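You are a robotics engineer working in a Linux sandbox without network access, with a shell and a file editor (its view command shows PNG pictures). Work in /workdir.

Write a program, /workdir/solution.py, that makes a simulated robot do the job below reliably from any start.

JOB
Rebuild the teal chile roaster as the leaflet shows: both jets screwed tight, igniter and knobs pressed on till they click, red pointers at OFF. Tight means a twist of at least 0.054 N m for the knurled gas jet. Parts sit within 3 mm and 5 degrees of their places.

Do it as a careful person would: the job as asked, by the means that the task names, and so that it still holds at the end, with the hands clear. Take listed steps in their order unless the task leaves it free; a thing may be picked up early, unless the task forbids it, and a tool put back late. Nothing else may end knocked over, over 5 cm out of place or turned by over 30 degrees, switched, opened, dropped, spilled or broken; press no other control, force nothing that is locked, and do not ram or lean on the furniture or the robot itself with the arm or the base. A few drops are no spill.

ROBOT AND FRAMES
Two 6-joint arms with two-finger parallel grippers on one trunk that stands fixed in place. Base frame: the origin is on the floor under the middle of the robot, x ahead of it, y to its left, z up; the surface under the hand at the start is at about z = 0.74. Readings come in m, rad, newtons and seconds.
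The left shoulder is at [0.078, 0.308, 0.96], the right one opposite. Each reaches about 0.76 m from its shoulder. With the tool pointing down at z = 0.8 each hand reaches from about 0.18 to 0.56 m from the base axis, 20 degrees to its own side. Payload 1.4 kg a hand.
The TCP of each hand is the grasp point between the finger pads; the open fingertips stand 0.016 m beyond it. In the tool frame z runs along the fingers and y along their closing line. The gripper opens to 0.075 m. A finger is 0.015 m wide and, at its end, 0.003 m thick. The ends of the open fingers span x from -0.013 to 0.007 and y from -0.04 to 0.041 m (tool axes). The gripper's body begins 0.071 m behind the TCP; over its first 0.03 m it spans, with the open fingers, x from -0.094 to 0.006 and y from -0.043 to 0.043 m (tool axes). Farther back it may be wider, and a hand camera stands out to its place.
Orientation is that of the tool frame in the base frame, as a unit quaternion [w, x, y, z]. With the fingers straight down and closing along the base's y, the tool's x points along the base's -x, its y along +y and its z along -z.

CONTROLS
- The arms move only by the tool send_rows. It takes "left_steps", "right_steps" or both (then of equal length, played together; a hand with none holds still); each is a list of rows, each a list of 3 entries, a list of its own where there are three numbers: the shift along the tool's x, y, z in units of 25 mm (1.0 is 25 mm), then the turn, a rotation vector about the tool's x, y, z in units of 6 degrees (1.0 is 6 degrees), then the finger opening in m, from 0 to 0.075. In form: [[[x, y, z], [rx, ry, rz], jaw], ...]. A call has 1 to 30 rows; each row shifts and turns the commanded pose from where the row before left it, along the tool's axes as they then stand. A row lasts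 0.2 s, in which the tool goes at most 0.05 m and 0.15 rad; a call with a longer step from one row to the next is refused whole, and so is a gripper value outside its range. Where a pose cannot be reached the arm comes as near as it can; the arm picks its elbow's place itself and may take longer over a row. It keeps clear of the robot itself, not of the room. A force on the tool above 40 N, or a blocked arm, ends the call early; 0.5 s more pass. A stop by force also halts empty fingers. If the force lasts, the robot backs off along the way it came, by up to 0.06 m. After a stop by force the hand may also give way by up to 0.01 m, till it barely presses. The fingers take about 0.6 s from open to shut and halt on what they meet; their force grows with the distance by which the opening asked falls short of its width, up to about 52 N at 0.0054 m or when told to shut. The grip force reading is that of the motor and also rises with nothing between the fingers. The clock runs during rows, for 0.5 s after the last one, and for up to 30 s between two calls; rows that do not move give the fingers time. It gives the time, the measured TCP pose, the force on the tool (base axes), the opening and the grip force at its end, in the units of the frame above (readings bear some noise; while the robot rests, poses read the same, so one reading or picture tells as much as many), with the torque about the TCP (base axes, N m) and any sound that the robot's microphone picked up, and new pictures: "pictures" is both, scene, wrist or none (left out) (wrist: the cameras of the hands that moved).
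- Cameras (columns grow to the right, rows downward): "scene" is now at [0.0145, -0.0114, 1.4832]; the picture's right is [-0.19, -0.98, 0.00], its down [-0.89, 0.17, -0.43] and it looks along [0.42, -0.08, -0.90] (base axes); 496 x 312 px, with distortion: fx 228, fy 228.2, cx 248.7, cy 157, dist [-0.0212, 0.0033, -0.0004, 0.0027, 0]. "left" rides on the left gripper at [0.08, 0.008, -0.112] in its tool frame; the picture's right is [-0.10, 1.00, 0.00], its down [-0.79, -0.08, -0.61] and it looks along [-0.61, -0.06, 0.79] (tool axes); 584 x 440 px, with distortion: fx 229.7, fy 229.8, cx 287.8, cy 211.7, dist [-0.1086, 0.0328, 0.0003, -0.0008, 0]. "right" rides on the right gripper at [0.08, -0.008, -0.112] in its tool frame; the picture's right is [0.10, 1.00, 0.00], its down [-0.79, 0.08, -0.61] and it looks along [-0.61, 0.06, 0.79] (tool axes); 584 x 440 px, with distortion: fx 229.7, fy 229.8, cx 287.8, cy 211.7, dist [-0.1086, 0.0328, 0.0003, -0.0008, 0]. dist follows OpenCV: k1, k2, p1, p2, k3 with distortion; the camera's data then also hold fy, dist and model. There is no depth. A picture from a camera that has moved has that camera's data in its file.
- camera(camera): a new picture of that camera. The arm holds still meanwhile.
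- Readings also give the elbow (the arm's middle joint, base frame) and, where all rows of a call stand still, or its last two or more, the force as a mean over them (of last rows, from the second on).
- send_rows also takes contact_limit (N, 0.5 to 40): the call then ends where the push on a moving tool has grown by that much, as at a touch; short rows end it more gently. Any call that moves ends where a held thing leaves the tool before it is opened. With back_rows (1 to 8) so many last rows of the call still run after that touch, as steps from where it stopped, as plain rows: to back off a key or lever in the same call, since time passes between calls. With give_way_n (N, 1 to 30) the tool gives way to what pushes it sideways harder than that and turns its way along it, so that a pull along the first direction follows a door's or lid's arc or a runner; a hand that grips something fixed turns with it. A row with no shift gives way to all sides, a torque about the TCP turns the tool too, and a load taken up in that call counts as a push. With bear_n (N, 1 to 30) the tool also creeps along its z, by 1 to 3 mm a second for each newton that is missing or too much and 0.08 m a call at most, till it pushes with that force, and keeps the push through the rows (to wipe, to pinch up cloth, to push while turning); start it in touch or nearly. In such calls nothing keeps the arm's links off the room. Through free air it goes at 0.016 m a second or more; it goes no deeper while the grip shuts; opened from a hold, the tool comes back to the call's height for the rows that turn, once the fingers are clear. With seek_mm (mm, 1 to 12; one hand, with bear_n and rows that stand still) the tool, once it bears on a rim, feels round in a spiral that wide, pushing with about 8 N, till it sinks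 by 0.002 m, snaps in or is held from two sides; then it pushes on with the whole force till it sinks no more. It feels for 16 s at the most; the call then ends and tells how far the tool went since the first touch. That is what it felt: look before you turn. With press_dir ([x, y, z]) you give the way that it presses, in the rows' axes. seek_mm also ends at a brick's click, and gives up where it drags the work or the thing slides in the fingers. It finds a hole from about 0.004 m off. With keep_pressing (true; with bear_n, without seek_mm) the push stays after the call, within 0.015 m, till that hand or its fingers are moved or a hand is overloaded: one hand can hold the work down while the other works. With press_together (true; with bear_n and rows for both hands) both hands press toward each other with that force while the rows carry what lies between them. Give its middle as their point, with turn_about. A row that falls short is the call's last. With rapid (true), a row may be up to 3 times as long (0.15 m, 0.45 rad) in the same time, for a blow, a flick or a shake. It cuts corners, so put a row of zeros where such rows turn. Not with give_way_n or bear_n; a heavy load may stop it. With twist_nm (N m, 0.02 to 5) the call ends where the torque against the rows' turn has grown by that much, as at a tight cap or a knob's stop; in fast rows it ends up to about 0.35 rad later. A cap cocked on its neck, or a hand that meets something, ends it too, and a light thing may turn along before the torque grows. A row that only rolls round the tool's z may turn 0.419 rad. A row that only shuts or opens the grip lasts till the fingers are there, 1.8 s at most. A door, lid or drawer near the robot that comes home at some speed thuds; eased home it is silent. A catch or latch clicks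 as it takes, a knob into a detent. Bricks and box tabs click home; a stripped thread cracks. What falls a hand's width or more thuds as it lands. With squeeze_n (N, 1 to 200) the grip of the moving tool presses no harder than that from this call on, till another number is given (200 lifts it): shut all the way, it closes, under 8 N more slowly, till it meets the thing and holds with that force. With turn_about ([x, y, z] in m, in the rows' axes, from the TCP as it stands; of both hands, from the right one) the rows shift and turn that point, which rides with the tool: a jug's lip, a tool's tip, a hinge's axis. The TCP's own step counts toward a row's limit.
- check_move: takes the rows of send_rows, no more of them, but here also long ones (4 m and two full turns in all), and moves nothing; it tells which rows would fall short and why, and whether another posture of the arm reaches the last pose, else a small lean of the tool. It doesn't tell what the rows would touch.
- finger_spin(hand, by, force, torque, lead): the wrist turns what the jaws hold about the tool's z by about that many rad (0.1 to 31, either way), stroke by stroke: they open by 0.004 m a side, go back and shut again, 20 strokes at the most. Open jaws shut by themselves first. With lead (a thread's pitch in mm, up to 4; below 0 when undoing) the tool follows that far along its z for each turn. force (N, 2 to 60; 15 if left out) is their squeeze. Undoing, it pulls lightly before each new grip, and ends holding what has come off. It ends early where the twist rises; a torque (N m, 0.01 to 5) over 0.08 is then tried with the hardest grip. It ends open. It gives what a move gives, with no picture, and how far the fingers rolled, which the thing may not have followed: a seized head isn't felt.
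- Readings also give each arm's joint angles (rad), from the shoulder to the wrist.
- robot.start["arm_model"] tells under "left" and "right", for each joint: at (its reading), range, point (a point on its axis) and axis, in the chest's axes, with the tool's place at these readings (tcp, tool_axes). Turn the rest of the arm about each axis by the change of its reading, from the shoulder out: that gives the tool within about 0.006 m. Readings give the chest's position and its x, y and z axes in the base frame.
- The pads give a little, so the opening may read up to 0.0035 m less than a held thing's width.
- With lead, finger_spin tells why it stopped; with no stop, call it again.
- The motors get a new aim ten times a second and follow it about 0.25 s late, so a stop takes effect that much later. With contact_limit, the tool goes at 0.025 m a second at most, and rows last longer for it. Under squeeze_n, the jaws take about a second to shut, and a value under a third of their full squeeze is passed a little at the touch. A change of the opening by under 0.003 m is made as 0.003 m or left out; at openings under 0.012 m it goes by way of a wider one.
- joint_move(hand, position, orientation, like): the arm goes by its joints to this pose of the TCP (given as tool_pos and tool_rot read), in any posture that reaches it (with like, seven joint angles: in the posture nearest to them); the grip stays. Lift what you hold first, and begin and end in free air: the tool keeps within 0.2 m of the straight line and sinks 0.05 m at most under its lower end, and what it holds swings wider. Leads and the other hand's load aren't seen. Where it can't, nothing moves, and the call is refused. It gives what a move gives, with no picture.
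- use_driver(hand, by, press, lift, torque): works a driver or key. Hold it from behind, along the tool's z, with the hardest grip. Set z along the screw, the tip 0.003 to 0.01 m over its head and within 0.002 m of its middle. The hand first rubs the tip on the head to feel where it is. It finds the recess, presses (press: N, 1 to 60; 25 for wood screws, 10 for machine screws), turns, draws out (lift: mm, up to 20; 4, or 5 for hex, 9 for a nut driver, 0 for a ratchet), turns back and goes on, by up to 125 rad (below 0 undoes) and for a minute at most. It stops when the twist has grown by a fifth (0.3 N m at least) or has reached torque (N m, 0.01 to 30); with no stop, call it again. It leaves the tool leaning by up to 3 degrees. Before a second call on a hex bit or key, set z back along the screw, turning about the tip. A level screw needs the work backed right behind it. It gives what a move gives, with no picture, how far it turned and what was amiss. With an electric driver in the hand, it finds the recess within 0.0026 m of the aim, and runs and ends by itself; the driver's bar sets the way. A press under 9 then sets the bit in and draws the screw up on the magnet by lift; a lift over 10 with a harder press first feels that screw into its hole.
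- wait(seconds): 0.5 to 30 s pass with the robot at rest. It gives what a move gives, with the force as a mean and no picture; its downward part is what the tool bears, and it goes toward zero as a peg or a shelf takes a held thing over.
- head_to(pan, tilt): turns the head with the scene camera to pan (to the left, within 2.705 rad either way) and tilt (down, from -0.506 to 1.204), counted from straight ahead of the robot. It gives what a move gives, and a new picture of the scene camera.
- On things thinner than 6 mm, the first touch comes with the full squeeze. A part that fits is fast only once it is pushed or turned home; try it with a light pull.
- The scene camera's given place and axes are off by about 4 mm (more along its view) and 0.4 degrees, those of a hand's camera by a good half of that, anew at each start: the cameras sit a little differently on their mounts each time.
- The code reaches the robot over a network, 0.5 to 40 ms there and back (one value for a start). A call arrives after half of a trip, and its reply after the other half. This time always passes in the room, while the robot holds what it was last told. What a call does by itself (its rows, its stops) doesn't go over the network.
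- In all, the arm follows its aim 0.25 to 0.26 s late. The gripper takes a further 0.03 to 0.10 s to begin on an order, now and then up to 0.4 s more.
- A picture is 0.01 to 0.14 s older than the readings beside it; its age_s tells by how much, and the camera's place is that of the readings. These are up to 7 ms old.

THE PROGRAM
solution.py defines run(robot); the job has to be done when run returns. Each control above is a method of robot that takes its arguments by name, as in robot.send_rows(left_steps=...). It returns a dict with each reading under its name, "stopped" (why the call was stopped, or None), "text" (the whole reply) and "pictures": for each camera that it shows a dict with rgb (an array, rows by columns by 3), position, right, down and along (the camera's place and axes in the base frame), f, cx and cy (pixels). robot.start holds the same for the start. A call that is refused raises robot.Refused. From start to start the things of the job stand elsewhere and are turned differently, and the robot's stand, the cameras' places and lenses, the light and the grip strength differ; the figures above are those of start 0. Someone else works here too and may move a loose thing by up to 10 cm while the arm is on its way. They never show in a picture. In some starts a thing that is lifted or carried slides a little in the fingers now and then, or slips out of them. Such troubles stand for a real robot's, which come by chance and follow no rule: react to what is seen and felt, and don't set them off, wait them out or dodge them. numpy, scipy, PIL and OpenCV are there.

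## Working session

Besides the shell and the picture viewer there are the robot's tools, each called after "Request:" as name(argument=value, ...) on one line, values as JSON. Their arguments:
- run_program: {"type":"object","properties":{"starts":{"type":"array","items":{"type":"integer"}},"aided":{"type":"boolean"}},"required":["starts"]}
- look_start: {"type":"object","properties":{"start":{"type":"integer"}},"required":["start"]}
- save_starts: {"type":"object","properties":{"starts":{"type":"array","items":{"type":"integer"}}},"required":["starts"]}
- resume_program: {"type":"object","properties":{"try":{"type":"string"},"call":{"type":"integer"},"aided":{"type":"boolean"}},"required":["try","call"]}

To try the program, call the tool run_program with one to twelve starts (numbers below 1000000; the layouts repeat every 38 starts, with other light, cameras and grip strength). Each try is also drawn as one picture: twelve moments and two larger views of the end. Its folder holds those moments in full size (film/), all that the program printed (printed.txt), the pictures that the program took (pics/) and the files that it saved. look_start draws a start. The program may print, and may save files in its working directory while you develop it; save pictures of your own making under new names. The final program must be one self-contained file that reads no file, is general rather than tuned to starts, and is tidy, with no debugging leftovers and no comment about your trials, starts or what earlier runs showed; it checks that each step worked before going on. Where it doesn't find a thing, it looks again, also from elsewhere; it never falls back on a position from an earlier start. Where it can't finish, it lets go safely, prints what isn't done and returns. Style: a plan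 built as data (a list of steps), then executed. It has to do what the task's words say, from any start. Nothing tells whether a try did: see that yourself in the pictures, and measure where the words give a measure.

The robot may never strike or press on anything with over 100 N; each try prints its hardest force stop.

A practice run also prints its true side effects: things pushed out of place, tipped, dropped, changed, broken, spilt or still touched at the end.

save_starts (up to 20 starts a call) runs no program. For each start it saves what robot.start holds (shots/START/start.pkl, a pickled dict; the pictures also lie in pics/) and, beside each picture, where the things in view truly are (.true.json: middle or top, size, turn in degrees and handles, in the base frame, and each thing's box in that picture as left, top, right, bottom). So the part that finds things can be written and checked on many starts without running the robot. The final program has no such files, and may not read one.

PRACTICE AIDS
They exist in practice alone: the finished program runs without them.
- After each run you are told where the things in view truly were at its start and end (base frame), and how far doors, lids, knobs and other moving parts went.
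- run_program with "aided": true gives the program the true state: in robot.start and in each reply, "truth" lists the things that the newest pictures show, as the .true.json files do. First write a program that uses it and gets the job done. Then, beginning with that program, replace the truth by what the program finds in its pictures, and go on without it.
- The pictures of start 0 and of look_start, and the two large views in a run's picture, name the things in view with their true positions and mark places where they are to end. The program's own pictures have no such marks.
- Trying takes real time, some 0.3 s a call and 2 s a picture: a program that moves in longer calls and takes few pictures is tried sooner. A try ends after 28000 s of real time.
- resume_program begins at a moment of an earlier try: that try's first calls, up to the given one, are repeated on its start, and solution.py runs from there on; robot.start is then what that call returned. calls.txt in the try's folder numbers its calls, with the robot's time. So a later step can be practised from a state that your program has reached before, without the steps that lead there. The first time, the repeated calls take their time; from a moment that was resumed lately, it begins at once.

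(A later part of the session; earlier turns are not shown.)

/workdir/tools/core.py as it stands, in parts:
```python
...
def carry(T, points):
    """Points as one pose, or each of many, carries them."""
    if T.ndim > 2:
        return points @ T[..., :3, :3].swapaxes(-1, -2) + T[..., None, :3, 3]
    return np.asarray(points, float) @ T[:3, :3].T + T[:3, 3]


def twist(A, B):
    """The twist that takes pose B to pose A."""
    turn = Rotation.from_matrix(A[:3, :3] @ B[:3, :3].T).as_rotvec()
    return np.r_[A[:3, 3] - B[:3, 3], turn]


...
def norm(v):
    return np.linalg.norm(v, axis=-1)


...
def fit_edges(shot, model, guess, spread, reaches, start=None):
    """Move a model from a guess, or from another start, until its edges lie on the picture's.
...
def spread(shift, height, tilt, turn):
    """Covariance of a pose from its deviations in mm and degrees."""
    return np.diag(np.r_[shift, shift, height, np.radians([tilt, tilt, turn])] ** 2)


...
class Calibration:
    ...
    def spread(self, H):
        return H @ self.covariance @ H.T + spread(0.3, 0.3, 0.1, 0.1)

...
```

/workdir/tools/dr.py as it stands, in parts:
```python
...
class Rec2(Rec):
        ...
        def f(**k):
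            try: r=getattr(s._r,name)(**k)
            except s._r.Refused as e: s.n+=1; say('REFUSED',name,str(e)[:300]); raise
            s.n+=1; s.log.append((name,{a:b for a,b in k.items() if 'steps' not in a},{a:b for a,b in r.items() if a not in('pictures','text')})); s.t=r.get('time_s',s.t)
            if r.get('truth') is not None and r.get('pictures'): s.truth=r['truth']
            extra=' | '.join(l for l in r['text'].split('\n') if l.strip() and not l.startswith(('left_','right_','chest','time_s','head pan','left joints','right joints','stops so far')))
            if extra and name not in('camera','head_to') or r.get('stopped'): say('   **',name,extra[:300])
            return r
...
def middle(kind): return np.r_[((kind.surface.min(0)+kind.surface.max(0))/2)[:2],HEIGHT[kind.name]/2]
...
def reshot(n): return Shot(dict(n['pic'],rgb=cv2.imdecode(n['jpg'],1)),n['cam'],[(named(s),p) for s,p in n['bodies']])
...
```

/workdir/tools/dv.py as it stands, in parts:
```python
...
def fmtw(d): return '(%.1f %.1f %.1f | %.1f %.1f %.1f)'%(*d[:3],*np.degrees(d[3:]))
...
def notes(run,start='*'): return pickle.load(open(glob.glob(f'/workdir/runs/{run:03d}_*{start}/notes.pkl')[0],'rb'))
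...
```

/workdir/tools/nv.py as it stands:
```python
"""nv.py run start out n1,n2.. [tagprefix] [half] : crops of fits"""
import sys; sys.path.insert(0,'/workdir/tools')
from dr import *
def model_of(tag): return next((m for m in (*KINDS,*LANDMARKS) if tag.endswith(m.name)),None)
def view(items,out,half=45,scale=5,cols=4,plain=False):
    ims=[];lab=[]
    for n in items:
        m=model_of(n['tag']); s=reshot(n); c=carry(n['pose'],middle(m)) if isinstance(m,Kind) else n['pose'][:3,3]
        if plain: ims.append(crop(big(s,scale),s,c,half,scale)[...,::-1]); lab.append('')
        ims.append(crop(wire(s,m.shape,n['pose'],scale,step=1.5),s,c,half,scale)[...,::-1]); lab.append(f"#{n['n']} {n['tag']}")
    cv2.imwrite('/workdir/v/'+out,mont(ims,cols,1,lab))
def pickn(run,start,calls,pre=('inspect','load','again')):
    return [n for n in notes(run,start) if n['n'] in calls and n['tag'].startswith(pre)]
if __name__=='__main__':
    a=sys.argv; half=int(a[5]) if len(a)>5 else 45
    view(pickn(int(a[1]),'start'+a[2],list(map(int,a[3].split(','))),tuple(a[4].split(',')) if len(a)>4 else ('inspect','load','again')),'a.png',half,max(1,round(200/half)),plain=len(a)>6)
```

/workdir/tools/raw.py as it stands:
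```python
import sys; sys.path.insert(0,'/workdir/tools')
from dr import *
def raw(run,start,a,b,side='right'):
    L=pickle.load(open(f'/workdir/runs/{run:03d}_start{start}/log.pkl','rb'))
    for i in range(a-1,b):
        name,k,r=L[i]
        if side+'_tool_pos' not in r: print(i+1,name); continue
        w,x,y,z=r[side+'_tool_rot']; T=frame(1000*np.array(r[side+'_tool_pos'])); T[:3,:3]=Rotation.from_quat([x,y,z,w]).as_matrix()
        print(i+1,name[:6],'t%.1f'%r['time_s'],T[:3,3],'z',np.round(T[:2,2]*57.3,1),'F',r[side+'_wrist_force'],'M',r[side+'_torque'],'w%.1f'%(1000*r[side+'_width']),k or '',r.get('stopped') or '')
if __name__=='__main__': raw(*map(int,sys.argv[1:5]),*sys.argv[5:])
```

Request:
run_program(starts=[9,14,25,28,36], aided=true)

```text
start 9: the program ran to its end; ended at 222 s after 134 calls; force stops 0; side effects: roaster support1 is still touched; picture: runs/043_start9/film.png
truly, at the start (base frame, m): chile roaster middle [0.512, -0.002, 0.779], turned 89.0 degrees; burner body middle [0.647, 0.221, 0.767], turned -90.0 degrees; large flame ring middle [0.647, 0.367, 0.753], turned -90.0 degrees; large flame cover middle [0.498, 0.365, 0.752], turned -90.0 degrees; small flame ring middle [0.53, 0.183, 0.753], turned -90.0 degrees; small flame cover middle [0.53, 0.255, 0.753], turned -90.0 degrees; pan support middle [0.464, -0.285, 0.784], turned 180.0 degrees; pan support middle [0.464, -0.325, 0.784], turned 180.0 degrees; pan support middle [0.464, -0.365, 0.784], turned 180.0 degrees; pan support middle [0.464, -0.405, 0.784], turned 180.0 degrees; roasting screen middle [0.62, -0.322, 0.758], turned -94.0 degrees; knurled gas jet middle [0.422, -0.185, 0.77], turned -90.0 degrees; knurled gas jet middle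 [0.468, -0.185, 0.77], turned -90.0 degrees; spark igniter middle [0.389, -0.239, 0.746], turned 137.0 degrees; gas knob middle [0.445, 0.187, 0.76], turned -65.0 degrees; gas knob middle [0.445, 0.259, 0.76], turned -125.0 degrees
truly, at the end (base frame, m): chile roaster middle [0.346, 0.003, 0.779], turned 85.0 degrees; burner body middle [0.647, 0.221, 0.767], turned -90.0 degrees; large flame ring middle [0.647, 0.367, 0.753], turned -90.0 degrees; large flame cover middle [0.498, 0.365, 0.752], turned -90.0 degrees; small flame ring middle [0.53, 0.183, 0.753], turned -90.0 degrees; small flame cover middle [0.53, 0.255, 0.753], turned -90.0 degrees; pan support middle [0.464, -0.285, 0.784], turned 180.0 degrees; pan support middle [0.353, -0.065, 0.865], turned -51.0 degrees; pan support middle [0.464, -0.365, 0.784], turned 180.0 degrees; pan support middle [0.464, -0.405, 0.784], turned 180.0 degrees; roasting screen middle [0.62, -0.322, 0.758], turned -94.0 degrees; knurled gas jet middle [0.422, -0.185, 0.77], turned -90.0 degrees; knurled gas jet middle [0.468, -0.185, 0.77], turned -90.0 degrees; spark igniter middle [0.389, -0.239, 0.746], turned 137.0 degrees; gas knob middle [0.445, 0.187, 0.76], turned -65.0 degrees; gas knob middle [0.445, 0.259, 0.76], turned -125.0 degrees
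Traceback (most recent call last):
  File "/workdir/tools/dr.py", line 80, in go
    if body: body(B(REC[0]))
             ~~~~^^^^^^^^^^^
  File "solution.py", line 29, in body
    for s in [(0,0),(1.5,0),(-1.5,0),(3,0),(-3,0),(0,1.5),(0,-1.5),(0,2.5),(0,-2.5)]: attempt(s,False)
                                                                                      ~~~~~~~^^^^^^^^^
  File "solution.py", line 20, in attempt
    arm.settle(hand(20,s),0.5,4,arm.held[:3,3]); off=lambda: (inv(b.roaster@st)@arm.pose@arm.held)[:3,3]
    ~~~~~~~~~~^^^^^^^^^^^^^^^^^^^^^^^^^^^^^^^^^
  File "/workdir/tools/core.py", line 1110, in settle
    self.play(self.aim(pose) + DITHER if k else
    ~~~~~~~~~^^^^^^^^^^^^^^^^^^^^^^^^^^^^^^^^^^
  File "/workdir/tools/core.py", line 1045, in play
    self.anchor()
    ~~~~~~~~~~~^^
  File "/workdir/tools/core.py", line 1052, in anchor
    self.take(self.robot.joint_move(hand=self.side, position=position, orientation=orientation, like=like))
              ~~~~~~~~~~~~~~~~~~~~~^^^^^^^^^^^^^^^^^^^^^^^^^^^^^^^^^^^^^^^^^^^^^^^^^^^^^^^^^^^^^^^^^^^^^^^
  File "/workdir/tools/dr.py", line 13, in f
    try: r=getattr(s._r,name)(**k)
           ~~~~~~~~~~~~~~~~~~^^^^^
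Refused: it found no way there; nothing moved

start 14: the program ran to its end; ended at 483 s after 246 calls; force stops 0; side effects: roaster support1 is still touched; picture: runs/043_start14/film.png
truly, at the start (base frame, m): chile roaster middle [0.547, 0.0, 0.779], turned -91.0 degrees; burner body middle [0.647, 0.221, 0.767], turned -90.0 degrees; large flame ring middle [0.689, 0.362, 0.753], turned -92.0 degrees; large flame cover middle [0.498, 0.365, 0.752], turned -90.0 degrees; small flame ring middle [0.38, 0.174, 0.747], turned -59.0 degrees; small flame cover middle [0.53, 0.263, 0.753], turned -27.0 degrees; pan support middle [0.464, -0.285, 0.784], turned -180.0 degrees; pan support middle [0.464, -0.325, 0.784], turned -180.0 degrees; pan support middle [0.464, -0.365, 0.784], turned -180.0 degrees; pan support middle [0.464, -0.405, 0.784], turned -180.0 degrees; roasting screen middle [0.622, -0.316, 0.758], turned -89.0 degrees; knurled gas jet middle [0.422, -0.185, 0.77], turned -90.0 degrees; knurled gas jet middle [0.468, -0.185, 0.77], turned -90.0 degrees; spark igniter middle [0.445, -0.235, 0.769], turned -90.0 degrees; gas knob middle [0.462, 0.177, 0.76], turned -161.0 degrees; gas knob middle [0.402, 0.294, 0.758], turned 91.0 degrees
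truly, at the end (base frame, m): chile roaster middle [0.331, -0.006, 0.779], turned -88.0 degrees; burner body middle [0.647, 0.221, 0.767], turned -90.0 degrees; large flame ring middle [0.689, 0.362, 0.753], turned -92.0 degrees; large flame cover middle [0.498, 0.365, 0.752], turned -90.0 degrees; small flame ring middle [0.38, 0.174, 0.747], turned -59.0 degrees; small flame cover middle [0.53, 0.263, 0.753], turned -27.0 degrees; pan support middle [0.305, 0.061, 0.866], turned 137.0 degrees; pan support middle [0.464, -0.365, 0.784], turned -180.0 degrees; pan support middle [0.464, -0.405, 0.784], turned -180.0 degrees; roasting screen middle [0.622, -0.316, 0.758], turned -89.0 degrees; knurled gas jet middle [0.422, -0.185, 0.77], turned -90.0 degrees; gas knob middle [0.462, 0.177, 0.76], turned -161.0 degrees; gas knob middle [0.402, 0.294, 0.758], turned 91.0 degrees; burner board middle [0.56, 0.295, 0.743], turned -90.0 degrees; mill spindle middle [0.445, 0.498, 0.838], turned -90.0 degrees; spindle block middle [0.445, 0.52, 0.758], turned -90.0 degrees

start 25: the program ran to its end; ended at 568 s after 284 calls; force stops 0; side effects: roaster support2 is still touched; picture: runs/043_start25/film.png
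truly, at the start (base frame, m): chile roaster middle [0.539, 0.094, 0.779], turned -88.0 degrees; burner body middle [0.707, 0.326, 0.767], turned 176.0 degrees; large flame ring middle [0.68, 0.459, 0.753], turned 2.0 degrees; large flame cover middle [0.401, 0.472, 0.751], turned -169.0 degrees; small flame ring middle [0.536, 0.327, 0.753], turned 45.0 degrees; small flame cover middle [0.519, 0.496, 0.753], turned 148.0 degrees; pan support middle [0.464, -0.185, 0.784], turned -180.0 degrees; pan support middle [0.464, -0.225, 0.784], turned -180.0 degrees; pan support middle [0.464, -0.265, 0.784], turned -180.0 degrees; pan support middle [0.464, -0.305, 0.784], turned -180.0 degrees; roasting screen middle [0.617, -0.2, 0.758], turned -90.0 degrees; knurled gas jet middle [0.422, -0.085, 0.77], turned -90.0 degrees; knurled gas jet middle [0.468, -0.085, 0.77], turned -90.0 degrees; spark igniter middle [0.39, -0.124, 0.746], turned -92.0 degrees; gas knob middle [0.414, 0.292, 0.76], turned 117.0 degrees; gas knob middle [0.445, 0.359, 0.76], turned -125.0 degrees
truly, at the end (base frame, m): chile roaster middle [0.327, 0.085, 0.779], turned -80.0 degrees; burner body middle [0.707, 0.326, 0.767], turned 176.0 degrees; large flame ring middle [0.68, 0.459, 0.753], turned 2.0 degrees; large flame cover middle [0.401, 0.472, 0.751], turned -169.0 degrees; small flame ring middle [0.536, 0.327, 0.753], turned 45.0 degrees; small flame cover middle [0.519, 0.496, 0.753], turned 148.0 degrees; pan support middle [0.464, -0.185, 0.784], turned 180.0 degrees; pan support middle [0.464, -0.225, 0.784], turned 180.0 degrees; pan support middle [0.293, 0.149, 0.867], turned 145.0 degrees; pan support middle [0.464, -0.305, 0.784], turned 180.0 degrees; roasting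 screen middle [0.617, -0.2, 0.758], turned -90.0 degrees; knurled gas jet middle [0.422, -0.085, 0.77], turned -90.0 degrees; spark igniter middle [0.39, -0.124, 0.746], turned -92.0 degrees; gas knob middle [0.414, 0.292, 0.76], turned 117.0 degrees; gas knob middle [0.445, 0.359, 0.76], turned -125.0 degrees; burner board middle [0.56, 0.395, 0.743], turned -90.0 degrees

start 28: the program ran to its end; ended at 485 s after 240 calls; force stops 0; side effects: roaster support1 is still touched; picture: runs/043_start28/film.png
truly, at the start (base frame, m): chile roaster middle [0.543, -0.005, 0.779], turned -92.0 degrees; burner body middle [0.719, 0.224, 0.767], turned 166.0 degrees; large flame ring middle [0.647, 0.367, 0.753], turned -90.0 degrees; large flame cover middle [0.498, 0.365, 0.752], turned -90.0 degrees; small flame ring middle [0.536, 0.265, 0.753], turned 78.0 degrees; small flame cover middle [0.377, 0.357, 0.747], turned 35.0 degrees; pan support middle [0.464, -0.285, 0.784], turned 178.0 degrees; pan support middle [0.463, -0.325, 0.784], turned 178.0 degrees; pan support middle [0.461, -0.365, 0.784], turned 178.0 degrees; pan support middle [0.46, -0.405, 0.784], turned 178.0 degrees; roasting screen middle [0.619, -0.306, 0.758], turned -91.0 degrees; knurled gas jet middle [0.426, -0.183, 0.77], turned -92.0 degrees; knurled gas jet middle [0.472, -0.185, 0.77], turned -92.0 degrees; spark igniter middle [0.447, -0.234, 0.769], turned -92.0 degrees; gas knob middle [0.494, 0.18, 0.76], turned -156.0 degrees; gas knob middle [0.417, 0.256, 0.76], turned -79.0 degrees
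truly, at the end (base frame, m): chile roaster middle [0.325, 0.001, 0.779], turned -97.0 degrees; burner body middle [0.719, 0.224, 0.767], turned 166.0 degrees; large flame ring middle [0.647, 0.367, 0.753], turned -90.0 degrees; large flame cover middle [0.498, 0.365, 0.752], turned -90.0 degrees; small flame ring middle [0.536, 0.265, 0.753], turned 78.0 degrees; small flame cover middle [0.377, 0.357, 0.747], turned 35.0 degrees; pan support middle [0.31, 0.073, 0.866], turned 128.0 degrees; pan support middle [0.46, -0.405, 0.784], turned 178.0 degrees; roasting screen middle [0.619, -0.306, 0.758], turned -91.0 degrees; gas knob middle [0.494, 0.18, 0.76], turned -156.0 degrees; gas knob middle [0.417, 0.256, 0.76], turned -79.0 degrees; burner board middle [0.56, 0.295, 0.743], turned -90.0 degrees; mill spindle middle [0.445, 0.498, 0.838], turned -90.0 degrees; spindle block middle [0.445, 0.52, 0.758], turned -90.0 degrees; crank washer middle [0.445, 0.548, 0.778], turned -90.0 degrees; parts stand middle [0.445, -0.294, 0.751], turned -92.0 degrees

start 36: the program ran to its end; ended at 490 s after 248 calls; force stops 0; side effects: roaster support1 is still touched; picture: runs/043_start36/film.png
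truly, at the start (base frame, m): chile roaster middle [0.55, 0.001, 0.779], turned -90.0 degrees; burner body middle [0.66, 0.214, 0.767], turned -89.0 degrees; large flame ring middle [0.657, 0.36, 0.753], turned -89.0 degrees; large flame cover middle [0.508, 0.356, 0.752], turned -89.0 degrees; small flame ring middle [0.355, 0.309, 0.747], turned -175.0 degrees; small flame cover middle [0.542, 0.246, 0.753], turned -89.0 degrees; pan support middle [0.464, -0.285, 0.784], turned -180.0 degrees; pan support middle [0.464, -0.325, 0.784], turned -180.0 degrees; pan support middle [0.464, -0.365, 0.784], turned -180.0 degrees; pan support middle [0.464, -0.405, 0.784], turned -180.0 degrees; roasting screen middle [0.622, -0.3, 0.758], turned -90.0 degrees; knurled gas jet middle [0.422, -0.185, 0.77], turned -90.0 degrees; knurled gas jet middle [0.468, -0.185, 0.77], turned -90.0 degrees; gas knob middle [0.473, 0.183, 0.76], turned -30.0 degrees; gas knob middle [0.382, 0.218, 0.754], turned -29.0 degrees; mill spindle middle [0.445, 0.498, 0.838], turned -90.0 degrees
truly, at the end (base frame, m): chile roaster middle [0.321, -0.012, 0.779], turned -84.0 degrees; burner body middle [0.66, 0.214, 0.767], turned -89.0 degrees; large flame ring middle [0.657, 0.36, 0.753], turned -89.0 degrees; large flame cover middle [0.508, 0.356, 0.752], turned -89.0 degrees; small flame ring middle [0.355, 0.309, 0.747], turned -175.0 degrees; small flame cover middle [0.542, 0.246, 0.753], turned -89.0 degrees; pan support middle [0.292, 0.052, 0.866], turned 141.0 degrees; pan support middle [0.464, -0.365, 0.784], turned -180.0 degrees; pan support middle [0.464, -0.405, 0.784], turned -180.0 degrees; roasting screen middle [0.622, -0.3, 0.758], turned -90.0 degrees;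 spark igniter middle [0.445, -0.235, 0.769], turned -90.0 degrees; gas knob middle [0.473, 0.183, 0.76], turned -30.0 degrees; gas knob middle [0.382, 0.218, 0.754], turned -29.0 degrees; burner board middle [0.571, 0.287, 0.743], turned -89.0 degrees; mill spindle middle [0.445, 0.498, 0.838], turned -90.0 degrees; parts stand middle [0.445, -0.295, 0.751], turned -90.0 degrees
```

```bash
cd /workdir; python tools/lg.py 43 '*' 2 | grep  "####\|load\|TRY\|SEEK\|\*\*\|TROUBLE\|Error\|end\|survey" | sed -e 's/load \(watched \)\?pan support ([^)]*)/\1/' -e 's/| err \[[^]]*\]//' -e 's/  */ /g' | cut -c1-200
```

```text
##### 043_start14
#25 ** send_rows stopped in row 4 (left hand): the arm was blocked; the commanded pose is now the measured one
#25 TROUBLE the left arm stopped: stopped in row 4 (left hand): the arm was blocked; the commanded pose is now the measured one
#76 ===== survey_parts real 139 cpu 4
#102 s0.63 n58 (2.1 -0.3 0.6 | -0.6 1.9 -0.3) rel [-2.5 2.8 1.5] true [-48.3 68. 23.5] tilt 2 dyaw 0.6
#105 watched s0.84 n31 (-3.1 0.1 2.1 | 0.0 -0.6 -0.0) 273.92 rel [0.5 0.9 0.9] true [-48.3 68. 23.5] tilt 2 dyaw 0.3
#115 TRY (0, 0) [ 0.5 -0.1 19.4] [-1.2 0.7 0.9]
#128 TRY (1.5, 0) [ 1.2 -0. 20.9] [ 0.1 -0. 0.7]
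#141 TRY (-1.5, 0) [-2. -0.7 19.6] [-0.1 0.5 0.6]
#150 TRY (3, 0) [ 3.7 -0.3 20.3] [ 2.1 1. 16.7]
#157 TRY (-3, 0) [-3. 0.2 20.6] [-4. 0.7 16.6]
#165 TRY (0, 1.5) [-0.1 1.6 19.1] [ 0. 3.2 16.6]
#174 TRY (0, -1.5) [ 0.2 -1.7 20.3] [-0.1 0.1 1.1]
#182 TRY (0, 2.5) [-0.4 2.6 20. ] [-0.6 3.3 16.2]
#190 TRY (0, -2.5) [-0. -2.2 19.2] [-0.6 -1.9 16.6]
#194 s0.53 n43 (2.0 -2.8 0.8 | 3.0 1.9 -0.3) rel [-1.2 1.2 -0.5] true [-46.3 68.9 27.5] tilt 0 dyaw 0.8
#197 watched s0.87 n30 (-1.2 -0.1 0.3 | 0.0 -0.5 0.0) 273.80 rel [0.2 0.5 0.9] true [-46.3 68.9 27.5] tilt 0 dyaw 0.4
#200 ** send_rows the right tool went since the first touch: [-0.0005, -0.0012, 0.0002]
#201 SEEK (3.5, 0) [ 3.4 -0.2 20. ] [ 3.7 1.1 18.6] [-0.5 1.1 -0.2] [-0.1 1.1 1.4] 385.3
#208 watched s0.90 n31 (1.0 -0.0 -0.4 | 0.0 0.1 -0.0) 272.59 rel [0. 1.4 1.7] true [-46.2 71.9 29.5] tilt 1 dyaw 0.2
#213 ** send_rows the right tool went since the first touch: [-0.0006, -0.0017, -0.0006]
#214 SEEK (-3.5, 0) [-3.7 0. 20.5] [-3.2 0.9 19.8] [-6.3 0.6 15. ] [-6.7 0.5 16.7] 419.5
#221 watched s0.91 n32 (0.6 0.1 -0.7 | -0.0 -0.1 -0.0) 273.06 rel [-0.8 1.7 1.8] true [-46.3 68.9 27.5] tilt 1 dyaw 0
#227 ** send_rows the right tool went since the first touch: [-0.0002, -0.0012, 0.0004]
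#228 SEEK (0, 3) [-0. 3. 20.] [ 0. 4.5 19.9] [-2.6 6. 16.7] [-2.7 7. 18.1] 454.9
#235 watched s0.88 n32 (-0.2 -0.0 0.3 | 0.0 -0.4 -0.0) 273.87 rel [-0.1 1.3 1.3] true [-46.3 68.9 27.5] tilt 1 dyaw 0
#238 ** send_rows the right tool went since the first touch: [-0.0011, 0.0021, -0.0159] | stopped in row 2 (right hand): it sank and bears again, or is held from two sides; the commanded pose is 
#239 SEEK (2.5, -2.5) [ 2.5 -2.3 19.9] [ 2.2 -0.5 19. ] [-1.2 0.9 1.2] [-0.9 0.9 1.1] 475.3
#246 watched s0.90 n31 (-0.7 0.0 -0.2 | 0.0 0.1 -0.0) 274.43 rel [-0. 1.4 1.4] true [-45.3 67.9 27.5] tilt 1 dyaw 0.4
#246 end real 611 cpu 16
##### 043_start25
#24 ** send_rows stopped in row 4 (left hand): the arm was blocked; the commanded pose is now the measured one
#24 TROUBLE the left arm stopped: stopped in row 4 (left hand): the arm was blocked; the commanded pose is now the measured one
#42 ** send_rows stopped in row 4 (left hand): the arm was blocked; the commanded pose is now the measured one
#42 TROUBLE the left arm stopped: stopped in row 4 (left hand): the arm was blocked; the commanded pose is now the measured one
#66 ** send_rows stopped in row 3 (left hand): the arm was blocked; the commanded pose is now the measured one
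#66 TROUBLE the left arm stopped: stopped in row 3 (left hand): the arm was blocked; the commanded pose is now the measured one
#90 ===== survey_parts real 164 cpu 5
#117 s0.51 n46 (-0.4 -2.8 0.4 | 2.6 0.2 -0.8) rel [-3.8 3. 3.5] true [-47.7 71.6 18.5] tilt 1 dyaw 1.3
#120 watched s0.85 n39 (-2.8 -0.1 1.8 | 0.0 -0.8 -0.1) 238.82 rel [-2.2 2.2 2.3] true [-47.7 71.6 18.5] tilt 1 dyaw 0
#129 TRY (0, 0) [ 0.4 -2.3 19.1] [ 0.1 -0. -0.1]
#144 TRY (1.5, 0) [ 2. -0.4 18.8] [ 0.8 -0.3 0.2]
#152 TRY (-1.5, 0) [-3.3 -1.1 16.6] [-2.5 0.3 15.6]
#161 TRY (3, 0) [ 4.3 -0. 19.4] [ 3.1 1.6 15.8]
#170 TRY (-3, 0) [-3.4 0.4 18.3] [-3.1 0.9 15.5]
#183 TRY (0, 1.5) [ 0.6 2.3 20.1] [ 0.9 0.5 -0.2]
#197 TRY (0, -1.5) [-0.9 -3.9 17.4] [ 0. -0.2 0.2]
#208 TRY (0, 2.5) [ 1.1 1.3 18.6] [0.6 0.2 0. ]
#221 TRY (0, -2.5) [-0.8 -1.8 19. ] [ 1.1 -0.6 -0.2]
#225 s0.63 n56 (1.0 -1.1 0.4 | 0.1 1.0 -1.1) rel [-2.8 1.7 1.5] true [-46.4 67.3 24.5] tilt 1 dyaw 0.6
#228 watched s0.92 n39 (-0.5 -0.1 -0.3 | -0.0 0.2 -0.0) 237.90 rel [-1.7 1.3 1.3] true [-46.4 67.3 25.5] tilt 1 dyaw
#234 ** send_rows the right tool went since the first touch: [0.0001, -0.0015, 0.0003]
#235 SEEK (3.5, 0) [ 5.3 1.6 25.1] [ 2.8 -0.6 18.2] [ 4. 3.9 14.7] [ 2.1 4.7 16.8] 457.6
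#242 watched s0.95 n40 (0.7 -0.1 0.2 | 0.0 0.8 -0.0) 239.09 rel [-1.4 1.2 1.5] true [-42.6 71.7 30.5] tilt 1 dyaw -0
#248 ** send_rows the right tool went since the first touch: [-0.0008, -0.0021, -0.0006]
#249 SEEK (-3.5, 0) [-4.6 2.5 21.3] [-3.8 1.2 17.3] [-5.8 0.2 14.6] [-7.2 0.4 16.5] 495.6
#256 watched s0.90 n40 (0.9 0.1 -0.5 | 0.0 0.2 -0.0) 237.88 rel [-2.3 1.7 2.2] true [-44.1 68.9 29.5] tilt 0 dyaw -0
#262 ** send_rows the right tool went since the first touch: [0.0001, -0.0015, 0.0004]
#263 SEEK (0, 3) [-0.7 2.9 20. ] [-0.5 2.9 17.4] [-1.2 4.6 15.7] [-1.6 5.8 17.9] 531.6
#270 watched s0.88 n40 (-0.8 -0.0 0.5 | 0.0 -0.4 -0.0) 238.05 rel [-1.3 1.4 1.3] true [-47. 69.5 23.5] tilt 0 dyaw -
#276 ** send_rows the right tool went since the first touch: [-0.0007, 0.003, -0.0162] | stopped in row 2 (right hand): it sank and bears again, or is held from two sides; the commanded pose is n
#277 SEEK (2.5, -2.5) [ 1.7 -2.2 19.2] [ 3.2 -1.8 16.7] [-2.4 -0.7 -0.3] [-2.1 -0.7 -0.3] 558.2
#284 watched s0.87 n39 (-0.4 -0.0 -0.7 | 0.0 -0.4 -0.0) 237.40 rel [-1.4 1.1 1.3] true [-44.1 68.9 28.5] tilt 1 dyaw
#284 end real 715 cpu 18
##### 043_start28
#27 ** send_rows stopped in row 3 (right hand): the arm was blocked; the commanded pose is now the measured one
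#27 TROUBLE the right arm stopped: stopped in row 3 (right hand): the arm was blocked; the commanded pose is now the measured one
#75 ===== survey_parts real 135 cpu 4
#100 s0.11 n9 (-0.0 -0.0 -0.0 | 0.0 -0.0 0.0) rel [-1.7 2.4 1.5] true [-48.3 69.3 32.5] tilt 0 dyaw -0.3
#103 watched s0.93 n29 (-2.3 -0.3 1.4 | -0.0 -0.7 -0.1) 247.49 rel [-0.7 0.9 0.3] true [-48.3 69.3 32.5] tilt 0 dyaw 
#110 TRY (0, 0) [-0.8 0.2 19.7] [-0.7 0.8 15.4]
#120 TRY (1.5, 0) [ 1.6 -0.2 19.6] [ 1.5 -0.9 -0.3]
#129 TRY (-1.5, 0) [-0.9 0.4 19. ] [-2.6 0.6 15.4]
#139 TRY (3, 0) [ 2.8 -0.4 19.7] [ 2.4 -0.6 0.3]
#148 TRY (-3, 0) [-2.3 -0.2 20.6] [-3.7 0.7 15.6]
#157 TRY (0, 1.5) [-0.5 2.3 19.4] [-0.9 1.5 15.7]
#167 TRY (0, -1.5) [-0.1 -0.2 21.4] [-1.2 -1.1 15.4]
#174 TRY (0, 2.5) [ 0. 2.2 19.9] [-0.1 3.1 15.7]
#183 TRY (0, -2.5) [-1.2 -1.8 19.6] [-0.9 -1.1 15.5]
#187 s0.19 n18 (0.6 0.7 0.0 | -0.8 0.5 0.4) rel [-0.6 1.3 0.1] true [-46.5 70.5 29.5] tilt 1 dyaw -0.7
#190 watched s0.89 n28 (-0.3 -0.1 -0.2 | 0.0 -0.1 -0.0) 246.32 rel [-0.3 0.8 0.4] true [-46.5 70.5 29.5] tilt 1 dyaw -
#195 ** send_rows the right tool went since the first touch: [-0.0001, -0.001, 0.0005]
#196 SEEK (3.5, 0) [ 3.1 0. 20.5] [ 2.2 0.5 18.5] [-1. 5.2 15.6] [-1.2 7.9 17.7] 375.2
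#203 watched s0.93 n29 (1.3 0.0 -1.2 | 0.0 -0.1 -0.0) 246.48 rel [-1.2 1.8 2.1] true [-39.2 68.4 20.5] tilt 1 dyaw 0.
#207 ** send_rows the right tool went since the first touch: [-0.0008, -0.0018, -0.0007]
#208 SEEK (-3.5, 0) [-3.4 0.3 20. ] [-3.7 1.7 18.6] [-5.9 0.2 14.8] [-5.9 0.5 16.8] 408.6
#215 watched s0.93 n27 (-1.3 -0.0 1.0 | 0.0 -0.2 0.0) 246.64 rel [-0.4 0.8 1. ] true [-45.4 69.6 27.5] tilt 1 dyaw -0.
#220 ** send_rows the right tool went since the first touch: [0.0004, -0.0018, 0.0006]
#221 SEEK (0, 3) [ 0.4 2.8 20.8] [-0.4 4.3 19.4] [-1.7 5.5 15.4] [-2.6 6.3 17.3] 443.0
#228 watched s0.86 n28 (0.0 -0.0 -0.6 | -0.0 -0.3 -0.0) 246.95 rel [-0.7 1.2 1.1] true [-46.5 70.5 27.5] tilt 1 dyaw -
#232 ** send_rows the right tool went since the first touch: [-0.0005, -0.0012, 0.0002]
#233 SEEK (2.5, -2.5) [ 2.5 -2.2 20.9] [ 2. -2.3 18. ] [-1.1 -0.4 -0.1] [0.2 0.4 1.4] 476.6
#240 watched s0.85 n29 (1.8 0.0 -1.0 | -0.0 0.1 -0.0) 246.74 rel [-2. 2.4 2.1] true [-45.4 69.6 27.5] tilt 1 dyaw 0.0
#240 end real 611 cpu 20
##### 043_start36
#53 ** send_rows stopped in row 4 (left hand): the arm was blocked; the commanded pose is now the measured one
#53 TROUBLE the left arm stopped: stopped in row 4 (left hand): the arm was blocked; the commanded pose is now the measured one
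#80 ===== survey_parts real 145 cpu 4
#106 s0.17 n42 (-1.2 -3.5 -0.1 | 3.7 -0.8 -1.7) rel [-2.8 3.4 4.7] true [-44.4 70.8 23.5] tilt 2 dyaw 2.3
#109 watched s0.55 n34 (-3.4 0.3 2.2 | 0.0 -0.5 -0.0) 271.93 rel [-0.8 1.3 2.4] true [-44.3 71.8 23.5] tilt 2 dyaw 0.
#119 TRY (0, 0) [-0.9 -0.4 20. ] [-0.2 1.5 1.7]
#133 TRY (1.5, 0) [ 2.2 -0. 19.9] [0.3 1.4 1.9]
#141 TRY (-1.5, 0) [-1.5 0.3 19.5] [-2.2 0.1 17.7]
#150 TRY (3, 0) [ 3.5 -0.7 21.2] [ 2.3 1.6 17.9]
#156 TRY (-3, 0) [-3.1 -0.1 20.1] [-3.6 0.5 17.7]
#165 TRY (0, 1.5) [-0.2 1.9 20.2] [-0.2 1.6 1.8]
#172 TRY (0, -1.5) [-0.4 -1.6 19.3] [-0.5 -1.1 17.8]
#184 TRY (0, 2.5) [ 0.1 3.5 20.8] [-0.6 2. 1.8]
#191 TRY (0, -2.5) [ 0.3 -2.5 20.4] [-0.4 -2. 18. ]
#195 s0.48 n41 (-1.1 -2.0 -0.1 | 1.9 -0.6 -1.2) rel [-0.2 1. 2.8] true [-45.8 66.9 26.5] tilt 0 dyaw 1.3
#198 watched s0.62 n37 (0.6 0.1 0.2 | 0.0 0.1 -0.0) 271.67 rel [-0.8 2.2 2.3] true [-45.8 66.9 26.5] tilt 0 dyaw 0.1
#202 ** send_rows the right tool went since the first touch: [-0.0008, 0.0016, 0.0]
#203 SEEK (3.5, 0) [ 3. -0.1 20.5] [ 3.3 1.7 17.9] [-0.7 3.6 16.5] [ 0.7 3.6 17.6] 383.3
#210 watched s0.51 n35 (-1.5 -0.1 0.5 | -0.0 -0.4 0.0) 270.50 rel [-0.7 1.6 1. ] true [-43.4 70.7 27.5] tilt 0 dyaw -
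#215 ** send_rows the right tool went since the first touch: [-0.001, 0.0011, -0.0001]
#216 SEEK (-3.5, 0) [-3.2 -0.1 19.6] [-2.8 0.9 18.9] [-7.2 1.7 15.6] [-6.4 1.5 16.8] 417.0
#223 watched s0.61 n36 (1.2 0.0 -0.6 | 0.0 0.3 -0.0) 270.79 rel [-1.2 2.1 2.2] true [-44.7 67.8 27.5] tilt 1 dyaw -0.
#226 ** send_rows the right tool went since the first touch: [-0.0009, 0.0015, -0.0001]
#227 SEEK (0, 3) [ 0.2 3.2 20.1] [-0.1 3.6 17.6] [-3.1 5.8 16.8] [-1.7 5.9 17.5] 446.3
#234 watched s0.57 n37 (0.6 0.0 -0.4 | 0.0 -0.2 -0.0) 270.10 rel [-1.2 2.2 2.2] true [-44.8 66.8 28.5] tilt 1 dyaw -0
#240 ** send_rows the right tool went since the first touch: [-0.0007, 0.0015, 0.0]
#241 SEEK (2.5, -2.5) [ 2.8 -3.5 19.4] [ 1.8 -1.5 18.1] [-1.1 1. 16.8] [-0.1 1.4 17.9] 481.7
#248 watched s0.68 n36 (-1.5 -0.1 0.4 | 0.0 -0.6 0.0) 269.34 rel [-0.8 2. 1.5] true [-43.9 66.7 27.5] tilt 1 dyaw -0.
#248 end real 618 cpu 15
##### 043_start9
#26 ** send_rows stopped in row 4 (left hand): the arm was blocked; the commanded pose is now the measured one
#26 TROUBLE the left arm stopped: stopped in row 4 (left hand): the arm was blocked; the commanded pose is now the measured one
#73 ===== survey_parts real 135 cpu 4
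#100 s1.00 n45 (-2.0 0.6 -0.3 | -1.0 -1.3 -0.7) rel [-2.2 1.8 2.5] true [-38.7 67.8 23.5] tilt 1 dyaw 1.2
#101 ** send_rows left hand out of reach, approached as far as the arm can: row 17 (row 17: the arm would meet the other arm; short by 0.022 m and 0.087 rad)
#104 watched s0.90 n19 (-2.8 -0.0 -0.6 | -0.0 -0.4 0.0) 383.97 rel [-1.3 0.6 2.6] true [-38.7 67.8 23.5] tilt 1 dya
#105 ** send_rows right hand out of reach, approached as far as the arm can: row 3 (row 3: the arm would meet the other arm; short by 0.007 m and 0.0 rad)
#107 ** send_rows right hand out of reach, approached as far as the arm can: row 1 (row 1: the arm would meet the other arm; short by 0.023 m and 0.0 rad)
#109 ** send_rows right hand out of reach, approached as far as the arm can: row 1 (row 1: the arm would meet the other arm; short by 0.026 m and 0.017 rad)
#114 TRY (0, 0) [ -9.2 -15. 13.5] [ -4.5 -13.5 0.4]
#117 ** send_rows right hand out of reach, approached as far as the arm can: row 4 (row 4: the arm would meet the other arm; short by 0.008 m and 0.017 rad)
#119 ** send_rows right hand out of reach, approached as far as the arm can: row 1 (row 1: the arm would meet the other arm; short by 0.016 m and 0.017 rad)
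#121 ** send_rows right hand out of reach, approached as far as the arm can: row 1 (row 1: the arm would meet the other arm; short by 0.024 m and 0.035 rad)
#123 ** send_rows right hand out of reach, approached as far as the arm can: row 1 (row 1: the arm would meet the other arm; short by 0.031 m and 0.035 rad)
#125 ** send_rows right hand out of reach, approached as far as the arm can: row 1 (row 1: the arm would meet the other arm; short by 0.02 m and 0.035 rad)
#127 ** send_rows right hand out of reach, approached as far as the arm can: row 1 (row 1: the arm would meet the other arm; short by 0.026 m and 0.07 rad)
#128 TRY (1.5, 0) [ -1.8 -13.9 8.9] [ 4. -14.1 11.7]
#131 ** send_rows right hand out of reach, approached as far as the arm can: row 4 (row 4: the arm would meet the other arm; short by 0.004 m and 0.017 rad)
#133 ** send_rows right hand out of reach, approached as far as the arm can: row 1 (row 1: the arm would meet the other arm; short by 0.019 m and 0.017 rad)
 try: r=getattr(s._r,name)(**k)
#134 end real 251 cpu 15
```

```bash
cd /workdir; python tools/raw.py 43 25 19 25 left | cut -c1-150;  python tools/raw.py 43 25 38 43 left | cut -c1-150; python tools/raw.py 43 25 54 90 left | cut -c1-150; python tools/lg.py 43 25 2 0 90 | grep "drag\|gripped"
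```

```text
19 send_r t44.5 [486.4  85.7 821.1] z [ 11.9 -12.5] F [-0.4, -0.6, 0.1] M [0.03, -0.03, 0.0] w33.4  
20 send_r t45.4 [486.5  85.6 821.1] z [ 12.1 -12.3] F [-1.2, -0.4, 0.4] M [0.03, 0.04, 0.02] w17.8 {'squeeze_n': 200} 
21 send_r t47.4 [480.3  83.1 822. ] z [ 14.  -13.8] F [7.0, 3.8, -5.9] M [-0.41, 0.12, -0.12] w17.8  
22 send_r t48.7 [479.1  82.4 822.3] z [ 14.8 -13.9] F [17.2, 1.5, -4.1] M [-0.52, 0.2, -0.25] w17.9  
23 send_r t50.0 [471.5  82.  822.2] z [ 13.9 -13.6] F [15.5, 1.5, -1.2] M [-0.31, 0.09, -0.04] w17.8  
24 send_r t51.8 [464.1  83.3 822.2] z [ 14.4 -13.5] F [-0.4, 1.5, 3.2] M [-0.16, 0.05, 0.03] w17.8  stopped in row 4 (left hand): the arm was blocked;
25 send_r t53.0 [463.8  83.2 822.5] z [ 14.3 -13.5] F [0.4, 1.1, -0.5] M [-0.13, 0.02, 0.05] w17.8  
38 send_r t74.7 [460.   82.1 822. ] z [ 12.1 -12.3] F [14.6, -1.2, -5.6] M [-0.41, 0.3, -0.16] w17.8  
39 send_r t76.0 [458.5  81.8 821.6] z [ 12.6 -12.5] F [13.2, 1.4, -6.1] M [-0.42, 0.15, -0.08] w17.8  
40 send_r t77.3 [450.9  81.2 822. ] z [ 11.9 -12.2] F [18.2, 0.5, -6.1] M [-0.42, -0.1, -0.1] w17.8  
41 send_r t78.6 [440.   81.  821.6] z [ 11.1 -11.7] F [16.5, 0.0, -5.2] M [-0.23, -0.1, -0.11] w17.8  
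42 send_r t80.5 [432.8  82.3 821.4] z [ 11.8 -11.6] F [-2.5, 1.7, -0.4] M [0.04, -0.06, 0.03] w17.8  stopped in row 4 (left hand): the arm was blocked
43 send_r t81.6 [432.5  82.2 821.8] z [ 11.8 -11.7] F [0.9, 1.4, -1.2] M [-0.1, -0.03, 0.01] w17.8  
54 send_r t100.8 [435.4  81.1 819. ] z [ 3.2 -4.4] F [6.8, -4.6, -0.2] M [0.01, 0.06, -0.03] w32.8  
55 send_r t101.7 [435.9  81.6 818.5] z [ 3.3 -4.2] F [0.2, 0.5, 0.8] M [0.1, 0.16, -0.02] w17.8 {'squeeze_n': 200} 
56 send_r t103.8 [429.8  79.8 820.7] z [ 5.5 -6.1] F [15.3, 0.0, -5.5] M [-0.41, 0.41, -0.06] w17.8  
57 send_r t105.2 [428.7  79.4 820.7] z [ 6.1 -6.6] F [17.0, 0.7, -5.5] M [-0.52, 0.35, -0.16] w17.8  
58 send_r t106.5 [423.   78.7 820.5] z [ 5.8 -6. ] F [19.6, 1.5, -3.5] M [-0.39, 0.17, -0.09] w17.8  
59 send_r t107.8 [410.5  77.9 820.7] z [ 4.2 -5.4] F [21.5, -0.9, 0.9] M [-0.23, -0.27, -0.1] w17.8  
60 send_r t109.1 [398.8  78.2 820.6] z [ 4.2 -5.2] F [18.6, 0.5, -5.2] M [-0.38, -0.11, -0.09] w17.8  
61 send_r t110.4 [385.3  78.  820.9] z [ 3.9 -5.3] F [18.7, -0.5, -4.1] M [-0.36, -0.19, -0.1] w17.8  
62 send_r t111.8 [371.3  77.9 821.4] z [ 4.  -5.7] F [20.5, -1.0, -4.6] M [-0.27, -0.2, -0.26] w17.8  
63 send_r t113.1 [358.9  78.7 821.2] z [ 4.1 -5.5] F [20.4, -2.4, -8.9] M [-0.3, 0.04, -0.19] w17.8  
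64 send_r t114.2 [346.1  78.9 821.2] z [ 4.2 -5.7] F [19.0, -0.8, 1.0] M [-0.38, -0.2, -0.13] w17.8  
65 send_r t115.3 [334.8  79.7 821.4] z [ 4.2 -5.3] F [19.2, -1.9, -4.1] M [-0.21, -0.21, -0.16] w17.8  
66 send_r t117.1 [338.4  80.8 820.9] z [ 5.7 -5.6] F [0.6, 1.3, 1.0] M [-0.06, -0.03, 0.01] w17.8  stopped in row 3 (left hand): the arm was blocked; 
67 send_r t118.2 [337.7  80.6 821.1] z [ 5.4 -5.6] F [-0.1, 0.8, -0.9] M [-0.15, 0.08, 0.02] w17.8  
68 send_r t118.9 [333.9  82.1 821.8] z [ 4.7 -5. ] F [-0.9, 1.0, 0.8] M [-0.01, -0.07, 0.01] w29.8  
69 send_r t120.2 [326.1  84.5 849.4] z [ 3.2 -4.1] F [0.2, 0.9, -1.1] M [-0.02, -0.06, -0.04] w29.8  
70 send_r t122.6 [446.5  88.7 834.8] z [-0.1 -4.7] F [4.4, -3.8, 1.5] M [0.06, 0.06, -0.01] w18.7  
71 send_r t125.1 [445.7  89.3 831.2] z [-0.5 -4.8] F [-0.3, -0.9, 0.1] M [0.01, 0.03, -0.01] w18.7  
72 camera
73 send_r t127.7 [454.9  95.6 832.9] z [ 1.1 -4.9] F [5.6, -3.0, 0.3] M [0.01, 0.06, 0.02] w18.7  
74 send_r t128.9 [456.6  94.2 822. ] z [ 1.7 -5.5] F [0.9, -0.8, 0.5] M [0.01, 0.02, 0.01] w18.7  
75 send_r t131.4 [456.   93.5 819.1] z [ 1.7 -5.5] F [0.5, -0.2, -0.3] M [-0.02, -0.02, 0.02] w18.7  
76 send_r t133.5 [455.7  94.8 818.7] z [ 1.6 -5.1] F [2.4, -0.7, 0.4] M [0.02, -0.01, -0.04] w18.6  
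77 send_r t134.4 [455.3  95.9 818.8] z [ 1.  -5.1] F [-2.2, 1.5, -0.2] M [-0.02, -0.2, -0.55] w4.7 {'squeeze_n': 200} 
78 send_r t136.4 [449.6  93.2 820.1] z [ 2.7 -6.3] F [14.0, 1.5, -5.5] M [-0.07, 0.17, -0.41] w4.3  
79 send_r t137.7 [448.1  92.3 819.9] z [ 3.5 -6.2] F [16.1, 3.0, -5.7] M [-0.24, 0.15, -0.4] w4.4  
80 send_r t139.0 [443.1  91.7 820. ] z [ 3.4 -6.1] F [21.1, 0.3, -5.3] M [-0.09, 0.13, -0.31] w4.3  
81 send_r t140.3 [414.7  91.  819.8] z [-0.9 -4.4] F [15.9, 0.4, -3.8] M [-0.09, -0.22, -0.19] w4.3  
82 send_r t141.9 [405.9  88.5 819.8] z [ 2.3 -5.6] F [18.0, 2.2, -5.2] M [-0.13, -0.07, -0.2] w4.1  
83 send_r t143.2 [392.2  87.3 819.8] z [ 1.6 -5.8] F [18.2, 1.8, -4.7] M [-0.11, -0.18, -0.2] w4.1  
84 send_r t144.5 [378.8  84.3 820. ] z [ 1.4 -5.9] F [22.1, 0.9, -0.1] M [-0.04, -0.33, -0.22] w4.1  
85 send_r t145.8 [377.5  85.7 819.4] z [ 1.7 -5.6] F [18.1, 3.6, -8.4] M [-0.29, 0.15, -0.29] w4.1  
86 send_r t148.4 [384.1  86.4 819.7] z [ 3.  -5.8] F [1.4, -0.2, -1.3] M [-0.08, 0.06, 0.05] w4.0  
87 send_r t149.5 [385.   86.4 820.1] z [ 3.1 -5.8] F [6.8, -4.6, -0.6] M [0.05, 0.22, 0.12] w4.0  
88 send_r t150.4 [384.3  87.6 820.3] z [ 2.7 -5.5] F [-0.8, 0.9, -0.7] M [-0.01, -0.05, 0.01] w19.0  
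89 send_r t151.7 [383.7  88.8 852.9] z [ 2.3 -5.3] F [-1.4, -0.3, -1.1] M [-0.01, -0.01, 0.0] w19.0  
90 camera
#20 gripped 17.80 18.80 (0.4 0.2 0.6 | 0.1 -0.4 0.2)
#37 gripped 17.80 18.80 (0.5 0.5 1.1 | -0.1 -0.2 -0.1)
#55 gripped 17.80 18.80 (1.1 0.5 1.1 | 0.1 -0.1 0.1)
#77 gripped 4.70 4.80 (-0.3 0.9 1.4 | 0.2 0.3 -2.7)
#85 drag (382.9 92.7 818.8 | yaw -60.5 tilt 3.3) (7.8 0.6 0.6 | -0.3 -1.1 -1.2) 17.00 4.10
```

```bash
cd /workdir; cat > /tmp/a.py <<'EOF'
import sys; sys.path.insert(0,'/workdir/tools')
from nv import *
for run,st in [(43,s) for s in (9,14,25,28,36)]+[(39,s) for s in (3,9,13,23)]:
    N=notes(run,f'start{st}')
    for n in N:
        if n['tag']=='again pan support' and norm((n['cam']-n['pose'])[:3,3])<240:
            S=dict((k,p) for k,p in n['bodies'] if isinstance(k,str))['stand']; l=carry(inv(S),n['pose'][:3,3])
            if abs(l[0])>10: continue
            s=reshot(n); f=fit_edges(s,SUPPORT,n['pose'],spread(6,6,0.1,3),(4,3,2,2))
            g=fit_edges(s,STAND,S,spread(6,6,1,3),(4,3,2,2))
            t=[t for t in n['truth'] if t['name']=='pan support']; c=carry(n['pose'],middle(SUPPORT)); t=min(t,key=lambda t:norm(1000*np.array(t['centre'])-c))
            print(run,st,n['n'],'in stand',l,'free z',fmtw(twist(f.pose,n['pose'])),'s%.2f'%f.score,'stand',fmtw(twist(g.pose,S)),'s%.2f'%g.score,'abs',c-1000*np.array(t['centre']))
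EOF
python /tmp/a.py; python tools/nv.py 43 14 93,94,95,96,105 again,load 60 1; grep "again pan\|gripped" runs/043_start14/log.txt | tail -3
```

```text
43 9 90 in stand [ -2.  -29.7   6. ] free z (-0.6 -0.0 0.8 | 0.0 -0.0 0.0) s0.98 stand (-0.2 -0.0 -0.2 | -0.0 0.6 0.0) s0.86 abs [-0.4 -3.7  0.5]
43 14 94 in stand [ -1.4 -30.8   5.9] free z (-0.5 -0.0 0.6 | 0.0 0.0 -0.0) s1.00 stand (-0.0 -0.4 -0.0 | 0.3 0.5 0.0) s0.96 abs [-1.5 -3.5  0.4]
43 25 108 in stand [ -1.2 -70.8   5.8] free z (-0.5 -0.1 0.7 | 0.0 0.0 0.1) s0.96 stand (-0.3 -0.7 0.6 | 0.4 0.7 0.1) s0.95 abs [-0.3 -3.3  0.3]
43 28 92 in stand [ -0.7 -29.    6. ] free z (0.1 -0.0 -0.2 | -0.0 -0.0 0.0) s0.97 stand (-0.4 0.5 0.9 | -0.5 0.8 -0.1) s0.87 abs [-2.9 -2.4  0.5]
43 36 98 in stand [ -1.3 -30.6   6. ] free z (-0.6 -0.0 0.7 | 0.0 0.0 -0.0) s0.97 stand (0.1 -0.4 -0.5 | 0.2 1.2 0.0) s0.97 abs [-0.6 -1.5  0.4]
39 3 128 in stand [-1.  10.1  6.1] free z (-0.8 0.1 1.4 | -0.0 0.0 -0.1) s0.99 stand (-0.3 0.1 1.0 | -0.1 0.2 -0.0) s0.95 abs [-0.4 -1.2  0.6]
39 3 139 in stand [-1.3  9.4  6. ] free z (-0.0 0.0 0.0 | 0.0 -0.0 -0.0) s0.99 stand (-0.1 -0.4 0.4 | 0.3 0.3 0.1) s0.90 abs [-0.7 -2.1  0.5]
39 9 92 in stand [  -1.8 -109.5    6. ] free z (-0.7 -0.1 0.9 | 0.0 0.0 0.0) s0.98 stand (-0.1 -0.0 -0.1 | -0.1 0.4 0.0) s0.88 abs [-0.7 -3.4  0.5]
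39 9 119 in stand [ -1.9 -69.4   6. ] free z (-1.2 -0.1 1.6 | 0.0 0.0 0.2) s0.98 stand (-0.4 0.1 0.8 | -0.4 0.4 -0.1) s0.82 abs [-1.6 -3.4  0.5]
39 9 226 in stand [ -1.2 -29.3   5.9] free z (0.6 0.1 -0.8 | 0.0 -0.0 0.0) s1.00 stand (0.0 0.0 -0.1 | -0.0 0.3 0.1) s0.86 abs [-1.4 -3.1  0.4]
39 9 391 in stand [-1.3 12.   6. ] free z (1.4 0.4 -1.5 | -0.0 0.0 -0.5) s0.79 stand (-0.0 -0.2 0.2 | 0.2 0.1 -0.0) s0.86 abs [-0.8 -2.4 -0.5]
39 13 139 in stand [  0.2 -29.4   6.1] free z (-0.9 0.2 2.3 | -0.0 0.0 0.0) s0.95 stand (-0.2 0.3 0.6 | -0.2 0.3 0.0) s0.97 abs [ 0.1 -3.5  0.6]
39 13 493 in stand [-0.9 10.8  6. ] free z (0.1 -0.0 -0.1 | -0.0 0.0 -0.0) s1.00 stand (-0.3 0.6 0.7 | -0.3 0.2 -0.1) s0.94 abs [-1.  -6.2  0.5]
39 13 554 in stand [  -0.5 -110.1    6.1] free z (-0.5 0.0 0.6 | -0.0 0.0 0.0) s1.00 stand (-0.5 -0.4 1.6 | -0.3 0.3 0.0) s0.91 abs [-0.3 -6.3  0.5]
39 13 585 in stand [ -1.  -69.7   6.2] free z (-1.0 -0.0 1.3 | -0.0 0.0 0.0) s1.00 stand (-0.5 0.0 1.2 | -0.3 0.4 0.0) s0.93 abs [-1.  -6.   0.7]
39 23 89 in stand [ -1.  -29.2   5.6] free z (-0.5 0.2 -1.4 | -0.0 -0.0 -0.0) s0.92 stand (0.5 -1.0 2.2 | 0.2 0.1 -0.1) s0.96 abs [2.  2.4 0.1]
39 23 89 in stand [ 0.1 10.8  5.8] free z (-0.0 0.1 -0.2 | 0.0 -0.0 0.0) s0.94 stand (0.5 -1.0 2.2 | 0.2 0.1 -0.1) s0.96 abs [3.3 2.5 0.4]
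39 23 100 in stand [ -1.4 -70.3   6.1] free z (0.4 0.0 -0.1 | -0.0 -0.0 -0.0) s0.90 stand (-0.3 0.2 0.3 | -0.3 0.8 -0.1) s0.94 abs [3.3 0.5 0.6]
39 23 129 in stand [-1.4  9.9  6.1] free z (-0.6 -0.1 0.9 | -0.0 0.0 0.0) s0.98 stand (-0.5 0.1 0.8 | -0.1 0.4 -0.0) s0.93 abs [2.2 1.1 0.6]
39 23 143 in stand [ -0.7 -30.1   6. ] free z (1.0 0.1 -0.9 | -0.0 0.0 -0.0) s0.94 stand (-0.1 0.6 0.1 | -0.4 0.5 -0.1) s0.92 abs [2.8 0.7 0.5]
39 23 257 in stand [  -1.3 -109.9    6. ] free z (-0.7 -0.1 0.7 | 0.0 0.0 0.0) s0.99 stand (-0.7 -0.2 1.4 | -0.5 0.4 -0.2) s0.95 abs [4.2 0.9 0.4]
#83 t139 again pan support (444.9 -287.3 745.9 | yaw -0.6 tilt 0.0) s0.99 n68 | err [ 0.1 -2.5  0.4] tilt 0 dyaw -0.6
#94 t167 again pan support (443.2 -328.4 745.9 | yaw 0.2 tilt 0.3) s1.00 n170 | err [-1.5 -3.5  0.4] tilt 0 dyaw 0.2
#98 t175 gripped 7.50 7.60 (-0.0 -0.3 -0.6 | -0.1 -0.0 -0.1)
```

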